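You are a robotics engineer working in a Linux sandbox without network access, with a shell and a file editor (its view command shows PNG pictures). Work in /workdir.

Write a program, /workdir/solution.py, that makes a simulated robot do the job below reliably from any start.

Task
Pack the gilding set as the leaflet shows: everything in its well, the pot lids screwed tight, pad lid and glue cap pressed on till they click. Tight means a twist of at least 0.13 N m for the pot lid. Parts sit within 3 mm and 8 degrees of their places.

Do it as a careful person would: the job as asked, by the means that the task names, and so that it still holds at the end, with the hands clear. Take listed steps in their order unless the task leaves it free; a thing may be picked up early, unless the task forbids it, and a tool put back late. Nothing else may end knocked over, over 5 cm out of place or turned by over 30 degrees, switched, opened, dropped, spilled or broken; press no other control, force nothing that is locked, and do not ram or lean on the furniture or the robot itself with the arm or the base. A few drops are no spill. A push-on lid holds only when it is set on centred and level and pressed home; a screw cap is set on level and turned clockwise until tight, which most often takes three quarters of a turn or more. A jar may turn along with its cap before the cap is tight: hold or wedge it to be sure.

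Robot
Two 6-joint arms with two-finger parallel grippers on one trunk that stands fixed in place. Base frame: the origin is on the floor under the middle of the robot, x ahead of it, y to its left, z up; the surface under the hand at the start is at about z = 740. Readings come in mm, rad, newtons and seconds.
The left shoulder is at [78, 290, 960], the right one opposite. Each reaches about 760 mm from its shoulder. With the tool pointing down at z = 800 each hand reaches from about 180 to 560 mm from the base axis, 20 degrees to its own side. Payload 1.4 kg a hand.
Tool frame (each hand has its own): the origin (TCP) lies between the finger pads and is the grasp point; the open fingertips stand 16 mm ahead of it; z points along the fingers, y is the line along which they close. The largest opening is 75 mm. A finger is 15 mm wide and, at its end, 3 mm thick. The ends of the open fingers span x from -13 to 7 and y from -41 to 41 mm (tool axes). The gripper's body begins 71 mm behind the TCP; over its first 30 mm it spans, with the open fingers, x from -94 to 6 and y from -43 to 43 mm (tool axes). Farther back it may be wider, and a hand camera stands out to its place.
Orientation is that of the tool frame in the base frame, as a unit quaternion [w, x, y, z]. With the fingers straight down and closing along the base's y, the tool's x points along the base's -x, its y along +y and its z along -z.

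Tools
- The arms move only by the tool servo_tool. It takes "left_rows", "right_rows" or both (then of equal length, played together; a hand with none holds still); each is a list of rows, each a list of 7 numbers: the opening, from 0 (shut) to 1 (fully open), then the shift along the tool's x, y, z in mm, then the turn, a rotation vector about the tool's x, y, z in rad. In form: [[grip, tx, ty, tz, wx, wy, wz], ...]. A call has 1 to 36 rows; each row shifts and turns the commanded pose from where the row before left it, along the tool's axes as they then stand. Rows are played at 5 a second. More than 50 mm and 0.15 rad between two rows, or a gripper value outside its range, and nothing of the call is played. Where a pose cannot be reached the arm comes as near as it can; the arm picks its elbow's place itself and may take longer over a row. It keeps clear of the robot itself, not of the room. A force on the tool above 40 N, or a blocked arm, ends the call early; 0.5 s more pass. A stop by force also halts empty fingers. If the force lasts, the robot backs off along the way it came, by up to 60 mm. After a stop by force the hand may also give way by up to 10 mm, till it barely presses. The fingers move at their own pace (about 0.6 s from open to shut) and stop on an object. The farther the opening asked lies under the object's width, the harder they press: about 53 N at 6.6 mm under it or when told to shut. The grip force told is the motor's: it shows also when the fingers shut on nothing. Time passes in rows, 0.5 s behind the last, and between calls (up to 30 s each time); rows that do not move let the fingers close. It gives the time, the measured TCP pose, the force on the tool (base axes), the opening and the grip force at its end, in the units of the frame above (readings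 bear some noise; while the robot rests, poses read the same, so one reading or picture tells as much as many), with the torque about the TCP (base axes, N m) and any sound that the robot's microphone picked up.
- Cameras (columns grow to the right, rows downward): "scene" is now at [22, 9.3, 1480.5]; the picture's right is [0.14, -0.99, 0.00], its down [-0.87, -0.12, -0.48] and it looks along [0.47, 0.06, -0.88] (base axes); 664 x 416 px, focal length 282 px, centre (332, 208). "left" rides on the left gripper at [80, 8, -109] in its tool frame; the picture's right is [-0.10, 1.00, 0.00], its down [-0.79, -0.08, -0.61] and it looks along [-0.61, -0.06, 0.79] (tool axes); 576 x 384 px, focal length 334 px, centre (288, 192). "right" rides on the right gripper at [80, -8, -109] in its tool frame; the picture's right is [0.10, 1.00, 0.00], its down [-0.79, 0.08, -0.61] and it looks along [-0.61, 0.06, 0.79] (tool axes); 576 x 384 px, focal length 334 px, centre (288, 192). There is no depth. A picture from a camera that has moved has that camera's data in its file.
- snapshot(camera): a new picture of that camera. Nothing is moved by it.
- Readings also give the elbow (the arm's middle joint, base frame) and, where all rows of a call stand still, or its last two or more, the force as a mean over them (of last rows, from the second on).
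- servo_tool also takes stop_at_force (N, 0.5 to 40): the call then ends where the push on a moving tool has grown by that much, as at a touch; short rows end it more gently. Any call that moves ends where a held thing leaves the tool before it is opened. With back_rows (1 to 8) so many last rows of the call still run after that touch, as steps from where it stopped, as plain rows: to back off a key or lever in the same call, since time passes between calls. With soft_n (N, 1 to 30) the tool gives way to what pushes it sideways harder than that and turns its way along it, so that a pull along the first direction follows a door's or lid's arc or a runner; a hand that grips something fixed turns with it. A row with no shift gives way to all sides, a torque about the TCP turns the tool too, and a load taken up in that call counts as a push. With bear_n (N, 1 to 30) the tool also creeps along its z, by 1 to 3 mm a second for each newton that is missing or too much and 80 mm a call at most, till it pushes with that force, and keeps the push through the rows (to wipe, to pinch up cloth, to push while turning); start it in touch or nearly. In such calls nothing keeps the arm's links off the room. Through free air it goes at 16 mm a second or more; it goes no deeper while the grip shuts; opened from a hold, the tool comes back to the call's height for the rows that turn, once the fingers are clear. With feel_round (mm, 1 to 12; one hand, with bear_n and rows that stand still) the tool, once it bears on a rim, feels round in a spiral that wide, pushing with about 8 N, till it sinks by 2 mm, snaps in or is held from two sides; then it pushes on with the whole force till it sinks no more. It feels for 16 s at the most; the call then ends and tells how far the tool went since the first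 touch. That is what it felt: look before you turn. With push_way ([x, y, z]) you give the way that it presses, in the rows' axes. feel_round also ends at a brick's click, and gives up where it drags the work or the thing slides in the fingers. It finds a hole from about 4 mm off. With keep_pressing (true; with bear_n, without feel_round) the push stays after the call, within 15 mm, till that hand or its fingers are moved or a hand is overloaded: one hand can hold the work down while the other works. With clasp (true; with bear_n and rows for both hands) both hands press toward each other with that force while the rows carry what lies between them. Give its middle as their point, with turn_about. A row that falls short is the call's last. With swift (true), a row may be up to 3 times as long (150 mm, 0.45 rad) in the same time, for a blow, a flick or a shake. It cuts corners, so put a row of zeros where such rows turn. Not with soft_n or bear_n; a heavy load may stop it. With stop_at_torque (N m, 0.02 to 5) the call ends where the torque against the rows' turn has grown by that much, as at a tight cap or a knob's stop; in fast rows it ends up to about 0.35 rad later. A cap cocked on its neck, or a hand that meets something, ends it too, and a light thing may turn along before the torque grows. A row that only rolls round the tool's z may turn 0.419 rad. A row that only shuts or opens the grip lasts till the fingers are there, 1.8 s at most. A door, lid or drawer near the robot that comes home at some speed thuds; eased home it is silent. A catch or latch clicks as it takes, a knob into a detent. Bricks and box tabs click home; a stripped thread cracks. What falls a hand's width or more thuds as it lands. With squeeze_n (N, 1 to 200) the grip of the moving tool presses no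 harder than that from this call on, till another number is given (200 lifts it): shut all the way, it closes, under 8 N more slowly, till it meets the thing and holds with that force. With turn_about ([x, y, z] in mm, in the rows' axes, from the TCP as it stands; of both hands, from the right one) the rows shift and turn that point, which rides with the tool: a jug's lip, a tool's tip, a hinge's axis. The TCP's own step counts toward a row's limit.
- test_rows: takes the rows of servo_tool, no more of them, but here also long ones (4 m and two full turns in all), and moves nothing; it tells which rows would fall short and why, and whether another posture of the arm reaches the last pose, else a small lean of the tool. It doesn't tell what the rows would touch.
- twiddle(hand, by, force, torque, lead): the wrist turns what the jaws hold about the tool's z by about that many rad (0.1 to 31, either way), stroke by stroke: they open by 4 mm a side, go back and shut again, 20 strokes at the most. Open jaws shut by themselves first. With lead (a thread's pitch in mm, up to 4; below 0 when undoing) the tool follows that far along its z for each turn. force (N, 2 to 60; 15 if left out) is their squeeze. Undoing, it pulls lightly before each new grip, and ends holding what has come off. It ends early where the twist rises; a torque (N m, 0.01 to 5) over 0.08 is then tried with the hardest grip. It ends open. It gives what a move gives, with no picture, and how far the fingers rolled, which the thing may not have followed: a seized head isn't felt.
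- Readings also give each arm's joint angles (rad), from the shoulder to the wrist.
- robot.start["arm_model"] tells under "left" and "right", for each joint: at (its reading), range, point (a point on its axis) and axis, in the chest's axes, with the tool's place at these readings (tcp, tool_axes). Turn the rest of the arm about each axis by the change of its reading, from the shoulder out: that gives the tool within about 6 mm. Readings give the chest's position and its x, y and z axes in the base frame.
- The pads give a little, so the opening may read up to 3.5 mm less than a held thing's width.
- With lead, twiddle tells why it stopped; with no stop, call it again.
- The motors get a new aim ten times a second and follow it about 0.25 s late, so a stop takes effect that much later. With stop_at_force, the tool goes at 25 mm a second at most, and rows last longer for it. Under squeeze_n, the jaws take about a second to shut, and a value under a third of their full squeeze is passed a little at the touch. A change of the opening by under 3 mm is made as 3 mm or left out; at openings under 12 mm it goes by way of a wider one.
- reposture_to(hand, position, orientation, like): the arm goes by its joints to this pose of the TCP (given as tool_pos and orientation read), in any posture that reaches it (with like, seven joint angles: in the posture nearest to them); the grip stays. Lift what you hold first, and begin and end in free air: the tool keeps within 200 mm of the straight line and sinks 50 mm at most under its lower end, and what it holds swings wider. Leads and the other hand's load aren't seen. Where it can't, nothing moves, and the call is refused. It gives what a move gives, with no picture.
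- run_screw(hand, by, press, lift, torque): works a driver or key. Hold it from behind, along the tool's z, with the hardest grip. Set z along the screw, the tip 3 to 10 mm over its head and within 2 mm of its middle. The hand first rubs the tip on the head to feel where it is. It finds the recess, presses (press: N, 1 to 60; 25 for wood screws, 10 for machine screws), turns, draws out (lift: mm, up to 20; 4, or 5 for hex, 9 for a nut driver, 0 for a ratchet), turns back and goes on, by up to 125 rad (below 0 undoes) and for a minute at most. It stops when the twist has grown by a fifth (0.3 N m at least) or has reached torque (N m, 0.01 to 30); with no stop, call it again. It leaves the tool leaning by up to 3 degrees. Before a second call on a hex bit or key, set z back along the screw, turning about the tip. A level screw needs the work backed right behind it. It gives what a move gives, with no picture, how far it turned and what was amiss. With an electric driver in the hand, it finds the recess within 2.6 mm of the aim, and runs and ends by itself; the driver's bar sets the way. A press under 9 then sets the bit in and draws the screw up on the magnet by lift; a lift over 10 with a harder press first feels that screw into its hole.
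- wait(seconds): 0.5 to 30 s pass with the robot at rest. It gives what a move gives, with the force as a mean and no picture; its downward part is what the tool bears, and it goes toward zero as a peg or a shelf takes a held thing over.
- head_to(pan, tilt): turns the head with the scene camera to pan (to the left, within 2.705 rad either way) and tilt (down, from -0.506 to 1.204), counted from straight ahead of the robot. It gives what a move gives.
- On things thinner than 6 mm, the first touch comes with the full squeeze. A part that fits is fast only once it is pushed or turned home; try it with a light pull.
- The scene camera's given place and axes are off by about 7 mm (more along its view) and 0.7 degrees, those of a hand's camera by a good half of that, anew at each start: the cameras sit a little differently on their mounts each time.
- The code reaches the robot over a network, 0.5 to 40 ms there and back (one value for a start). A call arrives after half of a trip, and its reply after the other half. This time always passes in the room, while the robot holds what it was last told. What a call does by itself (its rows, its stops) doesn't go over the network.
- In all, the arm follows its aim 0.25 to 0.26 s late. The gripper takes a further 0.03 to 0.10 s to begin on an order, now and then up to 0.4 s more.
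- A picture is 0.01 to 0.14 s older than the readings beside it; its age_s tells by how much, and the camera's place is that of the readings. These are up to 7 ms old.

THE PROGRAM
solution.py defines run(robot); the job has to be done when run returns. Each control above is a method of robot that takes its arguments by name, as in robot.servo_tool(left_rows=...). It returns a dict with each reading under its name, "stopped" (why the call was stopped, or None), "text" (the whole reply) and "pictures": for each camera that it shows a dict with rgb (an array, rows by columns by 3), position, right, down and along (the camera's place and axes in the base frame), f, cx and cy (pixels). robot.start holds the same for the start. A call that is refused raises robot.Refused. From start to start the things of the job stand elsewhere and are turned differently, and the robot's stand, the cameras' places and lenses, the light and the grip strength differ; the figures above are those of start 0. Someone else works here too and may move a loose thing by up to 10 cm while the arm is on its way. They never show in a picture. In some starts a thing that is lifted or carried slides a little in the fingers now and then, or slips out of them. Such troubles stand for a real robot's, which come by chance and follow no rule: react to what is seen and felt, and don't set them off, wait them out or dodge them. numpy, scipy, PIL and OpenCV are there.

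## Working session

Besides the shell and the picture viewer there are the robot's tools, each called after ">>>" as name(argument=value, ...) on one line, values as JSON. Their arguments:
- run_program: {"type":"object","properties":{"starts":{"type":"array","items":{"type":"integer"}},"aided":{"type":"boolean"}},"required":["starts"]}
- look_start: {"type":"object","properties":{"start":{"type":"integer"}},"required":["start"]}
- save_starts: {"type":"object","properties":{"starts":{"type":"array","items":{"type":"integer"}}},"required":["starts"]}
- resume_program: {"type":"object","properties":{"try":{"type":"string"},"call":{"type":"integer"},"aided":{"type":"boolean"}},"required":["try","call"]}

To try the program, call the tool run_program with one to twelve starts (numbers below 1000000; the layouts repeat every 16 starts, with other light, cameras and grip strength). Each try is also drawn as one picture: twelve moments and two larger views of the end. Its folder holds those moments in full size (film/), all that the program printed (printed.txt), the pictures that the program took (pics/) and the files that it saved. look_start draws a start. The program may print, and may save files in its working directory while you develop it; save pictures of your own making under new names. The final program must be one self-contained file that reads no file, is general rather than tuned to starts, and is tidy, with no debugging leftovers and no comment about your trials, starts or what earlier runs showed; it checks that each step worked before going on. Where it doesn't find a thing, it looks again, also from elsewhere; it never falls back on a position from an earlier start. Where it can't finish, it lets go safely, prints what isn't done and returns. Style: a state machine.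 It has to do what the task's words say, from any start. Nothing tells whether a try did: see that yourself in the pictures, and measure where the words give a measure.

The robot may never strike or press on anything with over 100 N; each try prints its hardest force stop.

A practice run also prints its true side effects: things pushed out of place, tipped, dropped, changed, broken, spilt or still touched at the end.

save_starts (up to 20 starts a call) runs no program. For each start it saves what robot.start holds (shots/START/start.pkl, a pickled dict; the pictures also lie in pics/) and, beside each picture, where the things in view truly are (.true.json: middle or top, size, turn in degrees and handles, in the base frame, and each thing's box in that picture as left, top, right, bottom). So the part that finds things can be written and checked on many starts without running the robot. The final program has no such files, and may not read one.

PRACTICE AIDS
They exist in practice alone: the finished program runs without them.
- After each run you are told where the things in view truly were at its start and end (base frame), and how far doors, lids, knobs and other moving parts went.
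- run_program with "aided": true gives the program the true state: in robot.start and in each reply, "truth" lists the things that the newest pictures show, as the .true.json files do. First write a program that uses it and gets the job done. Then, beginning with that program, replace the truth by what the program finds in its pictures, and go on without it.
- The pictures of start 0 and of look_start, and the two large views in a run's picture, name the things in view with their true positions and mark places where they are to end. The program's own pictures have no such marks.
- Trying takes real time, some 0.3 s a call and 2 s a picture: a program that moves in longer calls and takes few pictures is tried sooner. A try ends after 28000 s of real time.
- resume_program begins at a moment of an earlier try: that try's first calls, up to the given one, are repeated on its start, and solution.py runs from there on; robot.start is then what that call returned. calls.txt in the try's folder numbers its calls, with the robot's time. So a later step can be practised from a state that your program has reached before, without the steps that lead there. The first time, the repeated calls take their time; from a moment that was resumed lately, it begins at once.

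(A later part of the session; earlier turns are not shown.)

```bash
cd /workdir; cat src/p7_bench.py
```

```text
# ------------------------------------------------------------------------------------------------- the bench

TALLEST_PART = 66.0


class Bench:
    """What is known of the room and the parts, and the ways of looking at them."""

    def __init__(self, robot):
        self.robot = robot
        self.arms = [Arm(robot, hand) for hand in SIDES]
        self.unparked = list(self.arms)
        self.room = None
        self.parts = []
        self.random = np.random.default_rng(0)

    def heights(self, but=()):
        """The height map of the room and the parts; while parts are unknown, they may be anywhere."""
        if self.room is None:
            return np.full(MAP_SHAPE, BOARD_TOP + TALLEST_PART, np.float32)
        heights = self.room.heights.copy()
        for part in self.parts:
            if part not in but:
                pile(heights, part.corners, part.corners[:, 2].max(), 1.5)
        return heights

    def blind_heights(self):
        return np.maximum(self.heights(), BOARD_TOP + TALLEST_PART)

    def use(self, arm):
        """Makes room for one arm, or for none, by parking the others."""
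        for other in [other for other in self.unparked if other is not arm]:
            other.travel(shift(270, 480 * other.side, 1000) @ FINGERS_DOWN, self.heights())
            self.unparked.remove(other)
        self.unparked = [arm] if arm else []
        return arm

    def approach(self, arm, pose, opening):
        """Takes the empty hand to a pose, if it can at a height that clears any part wherever it may be."""
        self.use(arm).grip = opening
        arm.travel(pose, self.heights() if arm.way(pose, self.blind_heights()) is None else self.blind_heights())

    def find_room(self, pan, tilt):
        """Looks for the tray and the leaflet with the head's camera."""
        self.use(None)
        self.robot.head_to(pan=pan, tilt=tilt)
        picture = self.robot.snapshot(camera="scene")["pictures"]["scene"]
        view = View(picture, camera_pose(picture))
        seen = find_tray(view)
        if seen is None:
            return False
        tray = upright(*seen[:2, 3], TRAY_TOP, heading(seen))
        leaflet = find_leaflet(View(picture, tray @ inv(seen) @ view.pose, white_balance(view)), tray)
        self.room = Room(tray, leaflet)
        return leaflet is not None

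    def place_camera(self, arm, view, outline, reaches, spread, enough):
        """Corrects a view's pose by the fixed edges in it; tells whether enough of them were found."""
        tray = self.room.tray
        outline = in_sight(outline, tray, view, self.parts)
        fit = fit_pose([view], tray, lambda *_: outline, reaches, spread, pivot=place_of(inv(tray), arm.pose[:3, 3]))
        if fit.share < 0.6 or fit.count < enough:
            return False
        view.pose = tray @ inv(fit.pose) @ view.pose
        return True

    def calibrate(self, arm):
        """Measures the hand camera's mount, its colours and the arm's errors; returns the views of the tray."""
        heights = self.blind_heights() + 15
        poses = np.zeros((0, 4, 4))
        for distance in (255, 290, 330, 370):
            if len(poses) < 150:
                poses = np.concatenate([poses, *(arm.viewpoints(place_of(self.room.tray, (u, v, 0)), distance, heights + 10, 0.2)
                                                 for u in (-70, 0, 70) for v in (-20, 30))])
        self.use(arm)
        joints = arm.joints(poses)
        order = [np.argmin(norm(joints - joints.mean(0), axis=1))]
        arm.travel(poses[order[0]], heights)
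        shots = []
        for opening in (25, 50, FULL_OPENING):
            arm.set_grip(opening)
            shots.append((arm.snapshot(), arm.opening))
        arm.mount = measure_mount(arm.side, shots)
        arm.balance = white_balance(arm.view_of(shots[-1][0]))
        views = []
        while len(views) < 9 and len(order) < 15:
            arm.travel(poses[order[-1]], heights)
            view, rough = arm.look(), len(views) < 4
            if rough:
                view.pose = aim_at_tray(view, self.room.tray)
            reaches, spread = ((16, 10, 6, 3, 2, 1.5), [15] * 3 + [0.05] * 3) if rough else ((10, 6, 3, 2, 1.5), [3] * 3 + [0.01] * 3)
            if self.place_camera(arm, view, TRAY_OUTLINE, reaches, spread, 120):
                arm.errors.learn(arm.reported, arm.play, view.pose @ inv(arm.mount))
                views.append(view)
            order.append(np.argmax(norm((joints[:, None] - joints[order]) * [2, 2, 2, 1, 1, 0.6], axis=2).min(1)))
        return views

    def label_colours(self, views):
        """The colour of the label at each pot's well."""
        labels = apply(self.room.tray, [(u + along, LABEL_ROW, 0) for u in POT_WELLS for along in (-7, 0, 7)])
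        votes = np.array([sum(sample(view.maps[colour] * view.open, view.project(labels)) for view in views).reshape(4, 3).sum(1)
                          for colour in POT_COLOURS])
        order = max(itertools.permutations(range(4)), key=lambda order: votes[order, range(4)].sum())
        return [POT_COLOURS[index] for index in order]

    def look(self, arm, with_board=True):
        """A new view from a hand, its pose and the arm's corrected by the tray and the board."""
        view = arm.look()
        outline = TRAY_OUTLINE
        if with_board:
            outline = Outline.join([outline, board_outline(place_of(inv(self.room.tray), view.pose[:3, 3]))])
        view.placed = self.place_camera(arm, view, outline, (12, 6, 3, 2, 1.5), [2] * 3 + [0.007] * 3, 25 if with_board else 50)
        if view.placed:
            arm.drift = gap(arm.errors.true_pose(arm.reported, arm.play), view.pose @ inv(arm.mount))
        return view

    def missing_kinds(self, parts):
        return [kind for name, kind in KINDS.items() if sum(part.kind is kind for part in parts) < COUNTS[name]]

    def survey(self, arm, points, most, on_tray):
        """Looks at some points of the table from several sides and returns the parts that it sights there anew."""
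        heights = self.blind_heights()
        low, high = points.min(0) - [230, 170, 0], points.max(0) + [40, 170, 0]
        x, y, z, yaw, pitch, bank = self.random.uniform([*low[:2], 840, -2.6, -0.6, -0.3], [*high[:2], 1010, 2.6, 0.6, 0.3], (5000, 6)).T
        poses = spin(2, yaw) @ spin(1, pitch) @ spin(0, bank) @ FINGERS_DOWN
        poses[:, :3, 3] = np.column_stack([x, y, z])
        poses = self.use(arm).usable(poses, heights)
        coverage, need, sightings = arm.coverage(poses, points), np.ones(len(points)), []
        arm.set_grip(0)
        for _ in range(most if len(poses) else 0):
            best = np.argmax(coverage @ need)
            need *= 1 - 0.7 * coverage[best]
            arm.travel(poses[best], heights)
            known = self.parts + [sighting for sighting in sort_out(sightings, self.parts) if sighting.rating > CERTAIN]
            sightings += spot_parts(self.room, self.look(arm), self.missing_kinds(known), known,
                                    lambda spot: on_tray or self.room.ground(spot) < TRAY_TOP)
            if not self.missing_kinds(self.parts + [sighting for sighting in sort_out(sightings, self.parts) if sighting.rating > CERTAIN]):
                break
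        return sightings

    def table_points(self, arm):
        """Points over the half of the table that is on an arm's side."""
        points = np.array([place_of(self.room.board, (-arm.side * u, v, 0)) for u in range(-20, 500, 30) for v in range(-215, 260, 30)])
        return np.array([point for point in points if self.room.in_the_open(point, point + 500 * UP)])

    def go_and_see(self, part, slant, avoid=(), along=None):
        """Looks at a part from close by, at a slant, from a side not yet tried and along an axis if one is given."""
        heights, choices = self.heights(), []
        for arm, distance in itertools.product(self.arms, (185, 250)):
            poses = arm.viewpoints(part.middle, distance, heights, 0.25)
            eyes = (poses @ arm.mount)[:, :3, 3]
            ways = unit(eyes - part.middle)
            sight_lines = np.linspace(part.middle + 45 * ways, eyes, 20, axis=1)
            costs = (3 * abs(np.arccos(ways[:, 2]) - slant) + abs(poses[:, 2, 1]) + (distance > 200) + 0.4 * (arm not in self.unparked)
                     + 2 * (clearance(widened(heights, 10), np.eye(4), sight_lines) < 12) + abs(part.middle[1] - 300 * arm.side) / 400
                     + sum(2 * ramp(ways @ way, 0.75, 1) for way in avoid))
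            if along is not None:
                costs += 3 * (1 - abs(ways @ along))
            choices += zip(costs, itertools.repeat(arm), poses)
        if not choices:
            raise Mishap(f"the {part.kind.name} can't be looked at")
        _, arm, pose = min(choices, key=lambda choice: choice[0])
        self.approach(arm, pose, FULL_OPENING)
        return self.look(arm)

    def others(self, part, within=np.inf):
        """The other parts round one, without that on which it sits."""
        return [other for other in self.parts if 12 < norm((other.middle - part.middle)[:2]) < within]

    def follow_part(self, view, part, reach, tilt):
        """Fits a known part to a new view."""
        floor = TRAY_TOP if self.room.ground(part.middle) == TRAY_TOP else 0
        starts = [part.pose] + [shift(*offset) @ part.pose for offset in circle(0.6 * reach, corners=4 if reach > 3 else 0)]
        return max((sight(view, part.kind, pose, tilt, min(reach, 4), self.others(part, 160), floor) for pose in starts),
                   key=lambda sighting: sighting.evidence)

    def find_again(self, view, part):
        """The best sighting of a part near its known place, or else anywhere in the view."""
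        others = self.others(part)
        sightings = [weighed(self.room, self.follow_part(view, part, 6, tilt_of(part)))]
        sightings += spot_parts(self.room, view, [part.kind], others, lambda spot: norm(spot - part.middle) < 170)
        sightings = [sighting for sighting in sightings if all(norm(sighting.middle - other.middle) > 20 for other in others)]
        if not sightings:
            return None
        best = max(sightings, key=lambda sighting: sighting.evidence)
        loose = weighed(self.room, self.follow_part(view, best, 3, ANY_TILT)) if best.rating < CERTAIN else best
        best = max(best, loose, key=lambda sighting: sighting.evidence)
        return best if best.rating > PLAUSIBLE else None

    def locate(self, part):
        """Looks at a part from close by, from up to three sides, and tells whether it is there."""
        tried, best = [], None
        for _ in range(3):
            view = self.go_and_see(part, 0.6, tried)
            tried.append(unit(view.pose[:3, 3] - part.middle))
            seen = self.find_again(view, part)
            if seen and (best is None or seen.rating > best.rating):
                best, part.pose = seen, seen.pose
            if best and best.rating > CLEAR and norm(view.project(part.middle) - view.centre) < 190:
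                break
        if best and part.kind.name == "cap" and lean(part.pose) > 1:
            self.find_mouth(part)
        return best is not None

    def find_mouth(self, cap):
        """Looks at the ends of the lying cap, and turns its pose so that the hollow end is its underside."""
        end_over_end, tried, hollow = shift(z=cap.kind.size[2]) @ spin(0, np.pi), [], 0.0
        while len(tried) < (2 if abs(hollow) > 0.15 else 4):
            view = self.go_and_see(cap, 0.95, tried, cap.pose[:3, 2])
            tried.append(unit(view.pose[:3, 3] - cap.middle))
            seen, facing = self.follow_part(view, cap, 4, tilt_of(cap)), tried[-1] @ cap.pose[:3, 2]
            if seen.rating > PLAUSIBLE:
                hollow -= facing * hollowness(view, seen.pose @ end_over_end if facing > 0 else seen.pose)
        if hollow < 0:
            cap.pose = cap.pose @ end_over_end

    def keep_in_sight(self, arm, part, reach):
        """Corrects a part's pose from where the hand is; tells whether it is still there, as far as can be seen."""
        view = self.look(arm)
        seen = self.follow_part(view, part, reach, tilt_of(part))
        if seen.rating > PLAUSIBLE - 0.1:
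            part.pose = seen.pose
            return True
        sight_line = np.linspace(part.middle, view.pose[:3, 3], 40)[4:]
        return sample(view.open, view.project(part.middle)) < 0.5 or clearance(self.room.heights, np.eye(4), sight_line) < 3

    def adopt(self, sightings):
        """Takes new sightings among the known parts; the doubtful ones only after a closer look."""
        found = sort_out(sightings, self.parts)
        self.parts += found
        for sighting in found:
            if sighting.rating < CLEAR and not self.locate(sighting):
                self.parts.remove(sighting)

    def find_missing(self, on_tray):
        for _ in range(3):
            sightings = []
            for arm in sorted(self.arms, key=lambda arm: arm not in self.unparked):
                if self.missing_kinds(self.parts + [seen for seen in sort_out(sightings, self.parts) if seen.rating > CERTAIN]):
                    sightings += self.survey(arm, self.table_points(arm), 7, on_tray)
            self.adopt(sightings)

    def find_near(self, point):
        points = np.vstack([circle(radius, BOARD_TOP, 10) + point * [1, 1, 0] for radius in (15, 50, 85, 115)])
        arm = max(self.arms, key=lambda arm: arm.side * point[1])
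        self.adopt(self.survey(arm, points, 4, True))

    def sits_at(self, view, part, goal):
        """Whether a view shows a part at its goal, in any turn that looks the same; None if it does not show it."""
        kind, last = part.kind, part.pose
        part.pose = goal = min(goal @ YAWS[::24 // kind.symmetry], key=lambda pose: norm(gap(pose, last)[3:]))
        there, elsewhere = self.follow_part(view, part, 1.5, LEVEL), []
        for part.pose in (last, raised(goal, 5), raised(goal, 11)):
            elsewhere.append(self.follow_part(view, part, 3, ANY_TILT))
        best = max(elsewhere, key=lambda seen: seen.evidence)
        astray = norm(best.middle - place_of(goal, kind.middle)) > 4 or lean(best.pose) > 0.12
        if astray and best.rating > PLAUSIBLE and best.evidence > 1.35 * there.evidence:
            part.pose = best.pose
            return False
        part.pose = goal if there.rating > PLAUSIBLE - 0.1 else last
        return part.pose is goal or None

    def confirm(self, view, part, goal):
        """Whether a part is at its goal, or None; if the given view does not say so, it is looked at from other sides."""
        tried, verdicts = [], [self.sits_at(view, part, goal)]
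        while not verdicts[-1] and len(verdicts) < 4 and verdicts.count(False) < 2:
            tried.append(unit(view.pose[:3, 3] - part.middle))
            view = self.go_and_see(part, 0.7, tried)
            verdicts.append(self.sits_at(view, part, goal))
        return verdicts[-1] or (False if verdicts.count(False) > 1 else None)
```

```bash
cd /workdir; cat src/p8_handling.py
```

```text
# ---------------------------------------------------------------------------------------------------- handling

DIP_TILT = np.radians(9)
TIGHT = 0.2  # N m as read: the 0.13 that is asked for and the joints' friction


def seated_in_fingers(kind, held):
    """A part's pose in the tool frame, once the shut fingers have centred it and squared it up."""
    across, pinch = held[1, :3], place_of(inv(held), (0, 0, pad_depth(kind)))
    if kind.symmetry == ROUND and abs(across[2]) < 0.7:
        across, pinch = across * [1, 1, 0], pinch * UP
    else:
        across = np.sign(across) * (abs(across) == abs(across).max())
        pinch = np.where(across, kind.middle, pinch)
    turn = np.cross(held[:3, :3] @ unit(across), [0, 1, 0])
    centred = nudged(held @ shift(*pinch), np.append([0, -place_of(held, pinch)[1], 0], turn))
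    return centred @ shift(*-pinch)


class Hold:
    """A part in an arm's fingers."""

    def __init__(self, bench, arm, part, width):
        self.bench, self.arm, self.part, self.kind, self.width = bench, arm, part, part.kind, width
        if part.kind.name == "sponge":
            self.kind = sponge_kind(**{"width" if width == part.kind.width else "length": arm.opening})
        self.held = seated_in_fingers(part.kind, inv(arm.pose) @ part.pose)
        self.origin = self.pose

    @property
    def pose(self):
        return self.arm.pose @ self.held

    @property
    def load(self):
        return apply(self.held, self.kind.body.corners)

    def tool_for(self, pose):
        return pose @ inv(self.held)

    def watch(self, leeway=1.0, floor=0.0):
        """Takes a picture, and from it corrects the arm's pose and the part's place in the fingers."""
        arm, kind = self.arm, self.kind
        self.part.pose = self.pose
        view = self.bench.look(arm)
        guess, axes = self.pose, np.kron(np.eye(2), arm.pose[:3, :3])

        def outline_in(view, pose):
            outline = kind.outline(view, pose)
            return outline.where(apply(pose, outline.points)[:, 2] > floor)

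        def fit(start, reaches, spread):
            return fit_pose([view], start, outline_in, reaches, axes @ np.diag(np.square(spread)) @ axes.T, guess, kind.middle)

        best = fit(guess, (3 * leeway, 2, 1.5), np.array([0.6 * leeway, 0.3, 0.6 * leeway, 0.004, 0.008 * leeway, 0.006]))
        usual = USUAL_SHARE.get(kind.name, 0.85)
        if best.share < 0.9 * usual:
            starts = [arm.pose @ shift(x, 0, z + pad_depth(kind)) @ spin(1, turn) @ shift(z=-pad_depth(kind)) @ self.held
                      for x, z in ((0, 0), (4, 3), (-4, -3), (-3, 4), (3, -4)) for turn in (0, -0.2, 0.2)]
            slid = max((fit(start, (8, 4, 2, 1.5), [4, 0.4, 4, 0.006, 0.15, 0.008]) for start in starts), key=lambda fit: fit.count)
            if slid.count > 1.4 * best.count and slid.share > 0.85 * usual:
                best = slid
        self.held = inv(arm.pose) @ best.pose
        self.part.pose = best.pose
        return best

    def carry(self, target, heights, least):
        """Takes the part to some height over a pose."""
        arm = self.arm
        arm.travel(arm.hover(self.tool_for(target), heights, self.load, least), heights, self.load, pace=28)

    def line_up(self, target, steps):
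        """Lowers the part to some heights over a pose in turn, looking at it before and after each."""
        for height in steps:
            self.watch()
            self.arm.move(self.tool_for(raised(target, height)), pace=9)
        self.watch()
        self.arm.settle(self.tool_for(raised(target, steps[-1])), 1.2)
        self.arm.note_lag()

    def push(self, stages, point=(0, 0, 0), pace=4.0, **options):
        """Goes through (pose of the part, force) stages; the force acts at a point of the part."""
        self.arm.push([(self.tool_for(pose), wrench(force)) for pose, force in stages], place_of(self.held, point), pace, **options)

    def wiggle(self, pose, down, sideways):
        """Bears down on the part while pushing it round to all sides."""
        self.push([(pose, force) for force in [*circle(sideways, -down, 12), *circle(sideways, -down, 12)[:1], -down * UP]], pace=6)

    def height_over(self, pose):
        return place_of(self.pose, self.kind.middle)[2] - place_of(pose, self.kind.middle)[2]

    def dip(self, rim, toward, back, height, tilt):
        """The part's pose with its foot's edge `toward` some side lowest, set back from its place in the well's rim."""
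        edge = self.edge(toward)
        return rim @ shift(*edge - back * toward + height * UP) @ from_vector([0, 0, 0, *tilt * np.cross(UP, toward)]) @ shift(*-edge)

    def edge(self, toward):
        return toward * self.kind.width / 2 if self.kind.symmetry == ROUND else np.sign(toward) * self.kind.size / 2

    def best_corner(self, rim, heights, whim):
        """The side of the well toward which the part and the hand have the most room to lean."""
        points = np.vstack([hand_points(self.arm.opening), apply(self.held, self.kind.body.corners[self.kind.body.corners[:, 2] > 20])])

        def rating(toward):
            poses = self.tool_for(np.array([self.dip(rim, toward, back, height, DIP_TILT) for back, height in ((3, 30), (3, -4), (0, -4))]))
            room = sum(min(clearance(widened(heights, margin), poses, points).min(), 2) for margin in (0, 4))
            return room + 4 * min(self.arm.margin(poses).min(), 2) - poses[1, 2, 2] + whim * self.bench.random.random()

        sides = circle(1, corners=8)
        return max(sides if self.kind.symmetry == ROUND else sides[1::2], key=rating)

    def insert(self, goal, heights, whim):
        """Dips a corner of the part into its well, slides it home, rights it and lowers it; tells whether it went in."""
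        depth = TRAY_TOP - goal[2, 3]
        rim = raised(goal, depth)
        toward = self.best_corner(rim, heights, whim)
        edge, along = self.edge(toward), rim[:3, :3] @ toward
        self.line_up(self.dip(rim, toward, 3, 0, DIP_TILT), (10, 2.5))
        for sink in (4, 6.5, 9):
            self.push([(self.dip(rim, toward, 3, -sink, DIP_TILT), -0.7 * UP)], edge)
            if place_of(self.pose, edge)[2] < TRAY_TOP - 1.8:
                break
        self.push([(self.dip(rim, toward, 0, -4, DIP_TILT), 1.2 * along + aside * np.cross(UP, along) - 0.7 * UP)
                   for aside in (0, 0.6, -0.6, 0)], edge)
        self.push([(goal, 0.8 * along - UP)], edge, pace=3)
        self.push([(goal, -3 * UP)])
        for sideways in (1.2, 2.2):
            if self.height_over(goal) > 1.5:
                self.wiggle(goal, 2.0, sideways)
        return self.height_over(goal) < min(0.5 * depth, 4.5)

    def set_on(self, goal, rim, sunk):
        """Sets a lid level on a neck that stands `rim` higher than its goal; tells whether it sank to within `sunk`."""
        self.line_up(goal, (rim + 9, rim + 2.5))
        self.push([(raised(goal, rim - 3), -0.3 * UP)])
        for sideways in (0.5, 1.0, 1.5, 2.2):
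            self.wiggle(raised(goal, sunk), 0.7, sideways)
            if self.height_over(goal) < sunk:
                break
        self.push([(raised(goal, sunk / 2), -2.5 * UP)])
        return self.height_over(goal) < sunk

    def let_go(self, heights):
        """Eases off, opens as far as there is room, and lifts the hand clear."""
        arm = self.arm
        self.push([(self.pose, -0.4 * UP)], self.kind.middle, pace=8)
        self.part.pose = self.pose
        openings = self.width + np.arange(REACH_IN, LET_GO - 1, -2)
        room = [min(clearance(widened(heights, 2), arm.pose, hand_points(opening)), 0) for opening in openings]
        arm.set_grip(openings[np.argmax(room)])
        arm.rise(self.bench.heights(), 50)

    def set_down(self, target):
        heights = self.bench.heights(but=[self.part])
        self.arm.rise(heights, 5, self.load)
        self.carry(target, heights, 20)
        self.line_up(target, (4,))
        self.push([(target, -1.5 * UP)], self.kind.middle)
        self.let_go(heights)


def stroke(bench, arm, poses, centre, squeeze):
    """Grips a lid from just above, turns it till it resists, and opens; tells the steps turned and whether it resisted."""
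    opening = arm.grip
    bench.look(arm)
    arm.settle(raised(poses[0], 14), 2.5)
    arm.move(poses[0], pace=8)
    arm.settle(poses[0], 1.3)
    arm.note_lag()
    arm.set_grip(0, squeeze)
    if abs(arm.opening - KINDS["lid"].width + 1.5) > 3:
        raise Mishap("the lid is not between the fingers")
    steps, resists = 0, False
    while steps < len(poses) - 1 and not resists:
        piece = poses[steps + 1:steps + 4]
        arm.push([(pose, wrench(-2 * UP)) for pose in piece], place_of(inv(poses[0]), centre), pace=12)
        resists = arm.torque[2] > TIGHT
        steps += 0 if resists else len(piece)
    arm.push([(arm.pose, NO_PUSH)])
    arm.set_grip(opening)
    return steps, resists
```

```bash
cd /workdir; cat src/p9_job.py
```

```text
# ----------------------------------------------------------------------------------------------------- the job

WELL_DEPTH = 12.0
MOST_CARRIES = 12


class State(enum.Enum):
    """The states of the job; each is run by the method of the same name, which returns the next one."""
    FIND_ROOM = enum.auto()
    CALIBRATE = enum.auto()
    SURVEY = enum.auto()
    CHOOSE = enum.auto()
    SEARCH = enum.auto()
    INSPECT = enum.auto()
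    PICK = enum.auto()
    SET_DOWN = enum.auto()
    INSERT = enum.auto()
    COVER = enum.auto()
    SCREW = enum.auto()
    PRESS = enum.auto()
    CHECK = enum.auto()
    RECOVER = enum.auto()
    REVIEW = enum.auto()
    FINISH = enum.auto()
    DONE = enum.auto()


@dataclass(eq=False)
class Step:
    """A part goes into a well, or onto the part of its base step.  The height is its underside's over the tray."""
    name: str
    well: str
    height: float = -WELL_DEPTH
    turn: float = 0.0
    base: object = None
    part: Part = None
    carries: int = 0
    failures: int = 0
    turned: float = 0.0
    done: bool = False

    def __str__(self):
        return f"{self.name} onto the {self.base.name}" if self.base else f"{self.name} into its well"


def leaflet_steps(colours):
    pots = [Step(f"{colour} pot", f"pot {index}") for index, colour in enumerate(colours)]
    pad, dropper = Step("pad", "pad", -5.0), Step("dropper", "dropper")
    return [*pots,
            *(Step("lid", pot.well, pot.height + 20.5, base=pot) for pot in pots),
            pad, *(Step("sponge", f"sponge {index}", turn=np.pi / 2) for index in range(2)),
            Step("pad lid", "pad", pad.height + 9.6, base=pad),
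            Step("star", "star"), Step("heart", "heart"),
            Step("brush", "brush"), dropper,
            Step("cap", "dropper", dropper.height + 42.0, base=dropper)]


class Job:
    """The state machine."""

    def __init__(self, robot):
        self.robot = robot
        self.bench = Bench(robot)
        self.steps = []
        self.step = None
        self.transfer = None
        self.hold = None
        self.mishaps = 0

    def run(self, state=State.FIND_ROOM):
        while state is not State.DONE:
            try:
                state = getattr(self, state.name.lower())()
            except Exception as trouble:  # whatever went wrong, the hand has to be made safe
                print(f"{state.name}: {trouble}")
                self.mishaps += 1
                state = State.DONE if state is State.FINISH else State.RECOVER if self.mishaps < 40 else State.FINISH
        for step in self.steps:
            if not step.done:
                print(f"Not done: {step}")

    def goal(self, step):
        return self.bench.room.tray @ shift(*WELLS[step.well][0], step.height) @ spin(2, step.turn)

    def work_heights(self):
        """The height map without the step's part, and with its base only up to where the part sits."""
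        step = self.step
        heights = self.bench.heights(but=[step.part, step.base and step.base.part])
        if step.base:
            pile(heights, step.base.part.corners, self.goal(step)[2, 3])
        return heights

    def failed(self, why):
        print(f"{self.step}: {why}")
        self.step.failures += 1
        return State.CHOOSE

    def find_room(self):
        for pan, tilt in ((0.1, 1.0), (-0.15, 0.9), (0.35, 0.9), (0.0, 1.15)):
            if self.bench.find_room(pan, tilt):
                break
        if self.bench.room is None:
            print("Not done: the tray was not found")
            return State.FINISH
        return State.CALIBRATE

    def calibrate(self):
        views = []
        for arm in self.bench.arms:
            views += self.bench.calibrate(arm)
            if len(arm.errors.samples) < 5:
                raise Mishap(f"the {arm.hand} camera does not find the tray")
        self.steps = leaflet_steps(self.bench.label_colours(views))
        return State.SURVEY

    def survey(self):
        self.bench.find_missing(False)
        return State.CHOOSE

    def choose(self):
        steps = [step for step in self.steps if not step.done and step.carries < MOST_CARRIES and (not step.base or step.base.done)]
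        if not steps:
            return State.REVIEW
        step = self.step = steps[0]
        if step.part not in self.bench.parts:
            free = [part for part in self.bench.parts if part.kind.name == step.name and all(other.part is not part for other in self.steps)]
            if not free:
                return State.SEARCH
            step.part = min(free, key=lambda part: norm(part.middle - self.goal(step)[:3, 3]))
        return State.INSPECT

    def search(self):
        """Looks for a lost part: round where it was, then all over the table."""
        step, count = self.step, len(self.bench.parts)
        step.carries += 2
        if step.part:
            self.bench.find_near(step.part.middle)
        if len(self.bench.parts) == count:
            self.bench.find_missing(True)
        step.part = None
        return State.CHOOSE

    def inspect(self):
        """Looks closely at the step's part and plans its next carry."""
        step, bench = self.step, self.bench
        step.carries += 1
        if not bench.locate(step.part):
            bench.parts.remove(step.part)
            return State.SEARCH
        offset = gap(self.goal(step), step.part.pose)
        if step.name == "lid" and norm(offset[:2]) < 4 and abs(offset[2]) < 6 and lean(step.part.pose) < 0.12:
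            return State.SCREW
        step.part.pose = squared_up(step.part)
        planner = Planner(bench.arms, bench.room, self.work_heights(), step.part, bench.random, min(0.7 * step.failures, 2))
        self.transfer = planner.plan(self.goal(step))
        return State.PICK if self.transfer else self.failed("no way to grip it")

    def pick(self):
        bench, part, arm, grasp, width = self.bench, self.step.part, self.transfer.arm, self.transfer.grasp, self.transfer.width
        bench.approach(arm, arm.hover(part.pose @ grasp, bench.heights(), least=40), self.transfer.opening)
        if not bench.keep_in_sight(arm, part, 5):
            return self.failed("it is not where it was")
        above = raised(part.pose @ grasp, max(part.corners[:, 2].max() + 4 - place_of(part.pose @ grasp, (0, 0, 16))[2], 8))
        arm.move(above)
        arm.settle(above, 2.5)
        arm.move(part.pose @ grasp, pace=10)
        if not bench.keep_in_sight(arm, part, 3):
            arm.rise(bench.heights(), 50)
            return self.failed("it is not between the fingers")
        arm.settle(part.pose @ grasp, 1.2)
        soft = part.kind.name == "sponge"
        arm.set_grip(0, 10 if soft else 25)
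        if not (0.3 * width if soft else width - 4.5) < arm.opening < width + 2:
            raise Mishap(f"the fingers read {arm.opening} mm on the {part.kind.name}")
        self.hold, self.step.turned, arm.clicked = Hold(bench, arm, part, width), 0.0, False
        arm.rise(bench.heights(but=[part]), 15, self.hold.load)
        self.hold.watch(2.5)
        if not self.transfer.final:
            return State.SET_DOWN
        return State.COVER if self.step.base else State.INSERT

    def let_go(self):
        hold, self.hold = self.hold, None
        hold.let_go(self.work_heights())

    def set_down(self):
        self.hold.set_down(self.transfer.target)
        self.hold = None
        return State.CHOOSE

    def insert(self):
        hold, goal, heights = self.hold, self.transfer.target, self.work_heights()
        hold.carry(goal, heights, 36)
        for attempt in range(3):
            if hold.insert(goal, heights, 3 * (attempt + self.step.failures)):
                self.let_go()
                return State.CHECK
            hold.push([(raised(goal, 22), np.zeros(3))], pace=8)
            hold.watch(2.5)
        raise Mishap(f"the {self.step.name} does not go in")

    def cover(self):
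        hold, goal = self.hold, self.transfer.target
        rim = self.step.base.part.corners[:, 2].max() - goal[2, 3]
        hold.carry(goal, self.bench.heights(but=[hold.part]), rim + 18)
        for _ in range(3):
            if hold.set_on(goal, rim, 5.5):
                if self.step.name != "lid":
                    return State.PRESS
                self.let_go()
                return State.SCREW
            hold.push([(raised(goal, rim + 10), np.zeros(3))], pace=8)
            hold.watch(2.5)
        raise Mishap(f"the {self.step.name} does not go on")

    def screw(self):
        """Turns the lid clockwise, stroke by stroke, till it resists and does so again from the start of a new grip."""
        bench, step, goal = self.bench, self.step, self.goal(self.step)
        plan = plan_strokes(bench.arms, self.work_heights(), goal, bench.random, min(step.failures, 3))
        if plan is None:
            return self.failed("no room to turn it")
        arm, poses = plan
        bench.use(arm).grip = KINDS["lid"].width + 12
        arm.travel(arm.hover(poses[0], bench.heights(), least=30), bench.heights())
        bench.look(arm)
        arm.move(raised(poses[0], 14))
        resisted = tight = False
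        for _ in range(4 + 70 // len(poses)):
            steps, resists = stroke(bench, arm, poses, goal[:3, 3], min(35 + 5 * step.failures, 45))
            step.turned += steps * STROKE_STEP
            resisted, tight = resists, resisted and resists and steps == 0
            if tight:
                break
            reached = np.argmin(norm(gap(poses, arm.pose)[:, 3:], axis=1))
            arm.push([(raised(pose, 16), NO_PUSH) for pose in [arm.pose, *poses[reached::-3], poses[0]]], pace=17)
            arm.pushing = False
        arm.rise(bench.heights(), 50)
        if not tight:
            return self.failed("it does not get tight")
        return State.CHECK if step.turned > np.pi or step.failures > 2 else self.failed("it jams too early")

    def press(self):
        """Presses the lid or cap straight down, harder and harder, till it clicks."""
        hold = self.hold
        start, force = hold.pose, 2.0
        while not hold.arm.clicked and force < 35 and norm(gap(start, hold.pose)[:2]) < 5:
            force += 3
            hold.push([(hold.pose, -force * UP)], pace=8, rest=2, squeeze_n=max(25, 1.7 * force))
        hold.push([(hold.pose, -less * UP) for less in np.linspace(force, 1, 8)], pace=15)
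        self.let_go()
        return State.CHECK if hold.arm.clicked else self.failed("no click")

    def verify(self, view):
        """Whether the step is done: its part must be seen in place; one that has been fastened, not elsewhere."""
        step = self.step
        verdict = self.bench.confirm(view, step.part, self.goal(step))
        step.done = step.base is not None if verdict is None else verdict
        return step.done

    def check(self):
        if self.verify(self.bench.look(self.bench.unparked[0])):
            return State.CHOOSE
        return self.failed("it does not sit in its place")

    def recover(self):
        """Puts down what is still held, opens the fingers and lifts the hand clear."""
        hold, self.hold = self.hold, None
        if self.step:
            self.step.failures += 1
        for arm in self.bench.unparked:
            arm.push([(arm.pose, NO_PUSH)], rest=4)
            if hold and arm.opening > 4 and not arm.clicked:
                hold.set_down(hold.origin)
            else:
                if hold and not arm.clicked:
                    hold.part.pose = upright(*hold.pose[:2, 3], self.bench.room.ground(hold.pose[:3, 3]))
                arm.set_grip(max(arm.grip, arm.opening + REACH_IN))
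                arm.rise(self.bench.heights(), 30)
            arm.straighten()
        return State.CHOOSE if self.steps else State.FIND_ROOM

    def review(self):
        """Looks over the tray once more, and takes up again each step whose part has left its place."""
        bench, views = self.bench, []
        covered = [step.base for step in self.steps if step.done]
        for step in (step for step in self.steps if step.done and step not in covered):
            self.step, near = step, [view for view in views if view.shows(step.part.middle, 290)]
            if not any(bench.sits_at(view, Part(step.part.kind, step.part.pose), self.goal(step)) for view in near):
                views.append(bench.go_and_see(step.part, 0.6))
                if not self.verify(views[-1]):
                    return self.failed("it has left its place")
        return State.FINISH

    def finish(self):
        self.bench.use(None)
        return State.DONE


def run(robot):
    Job(robot).run()
```

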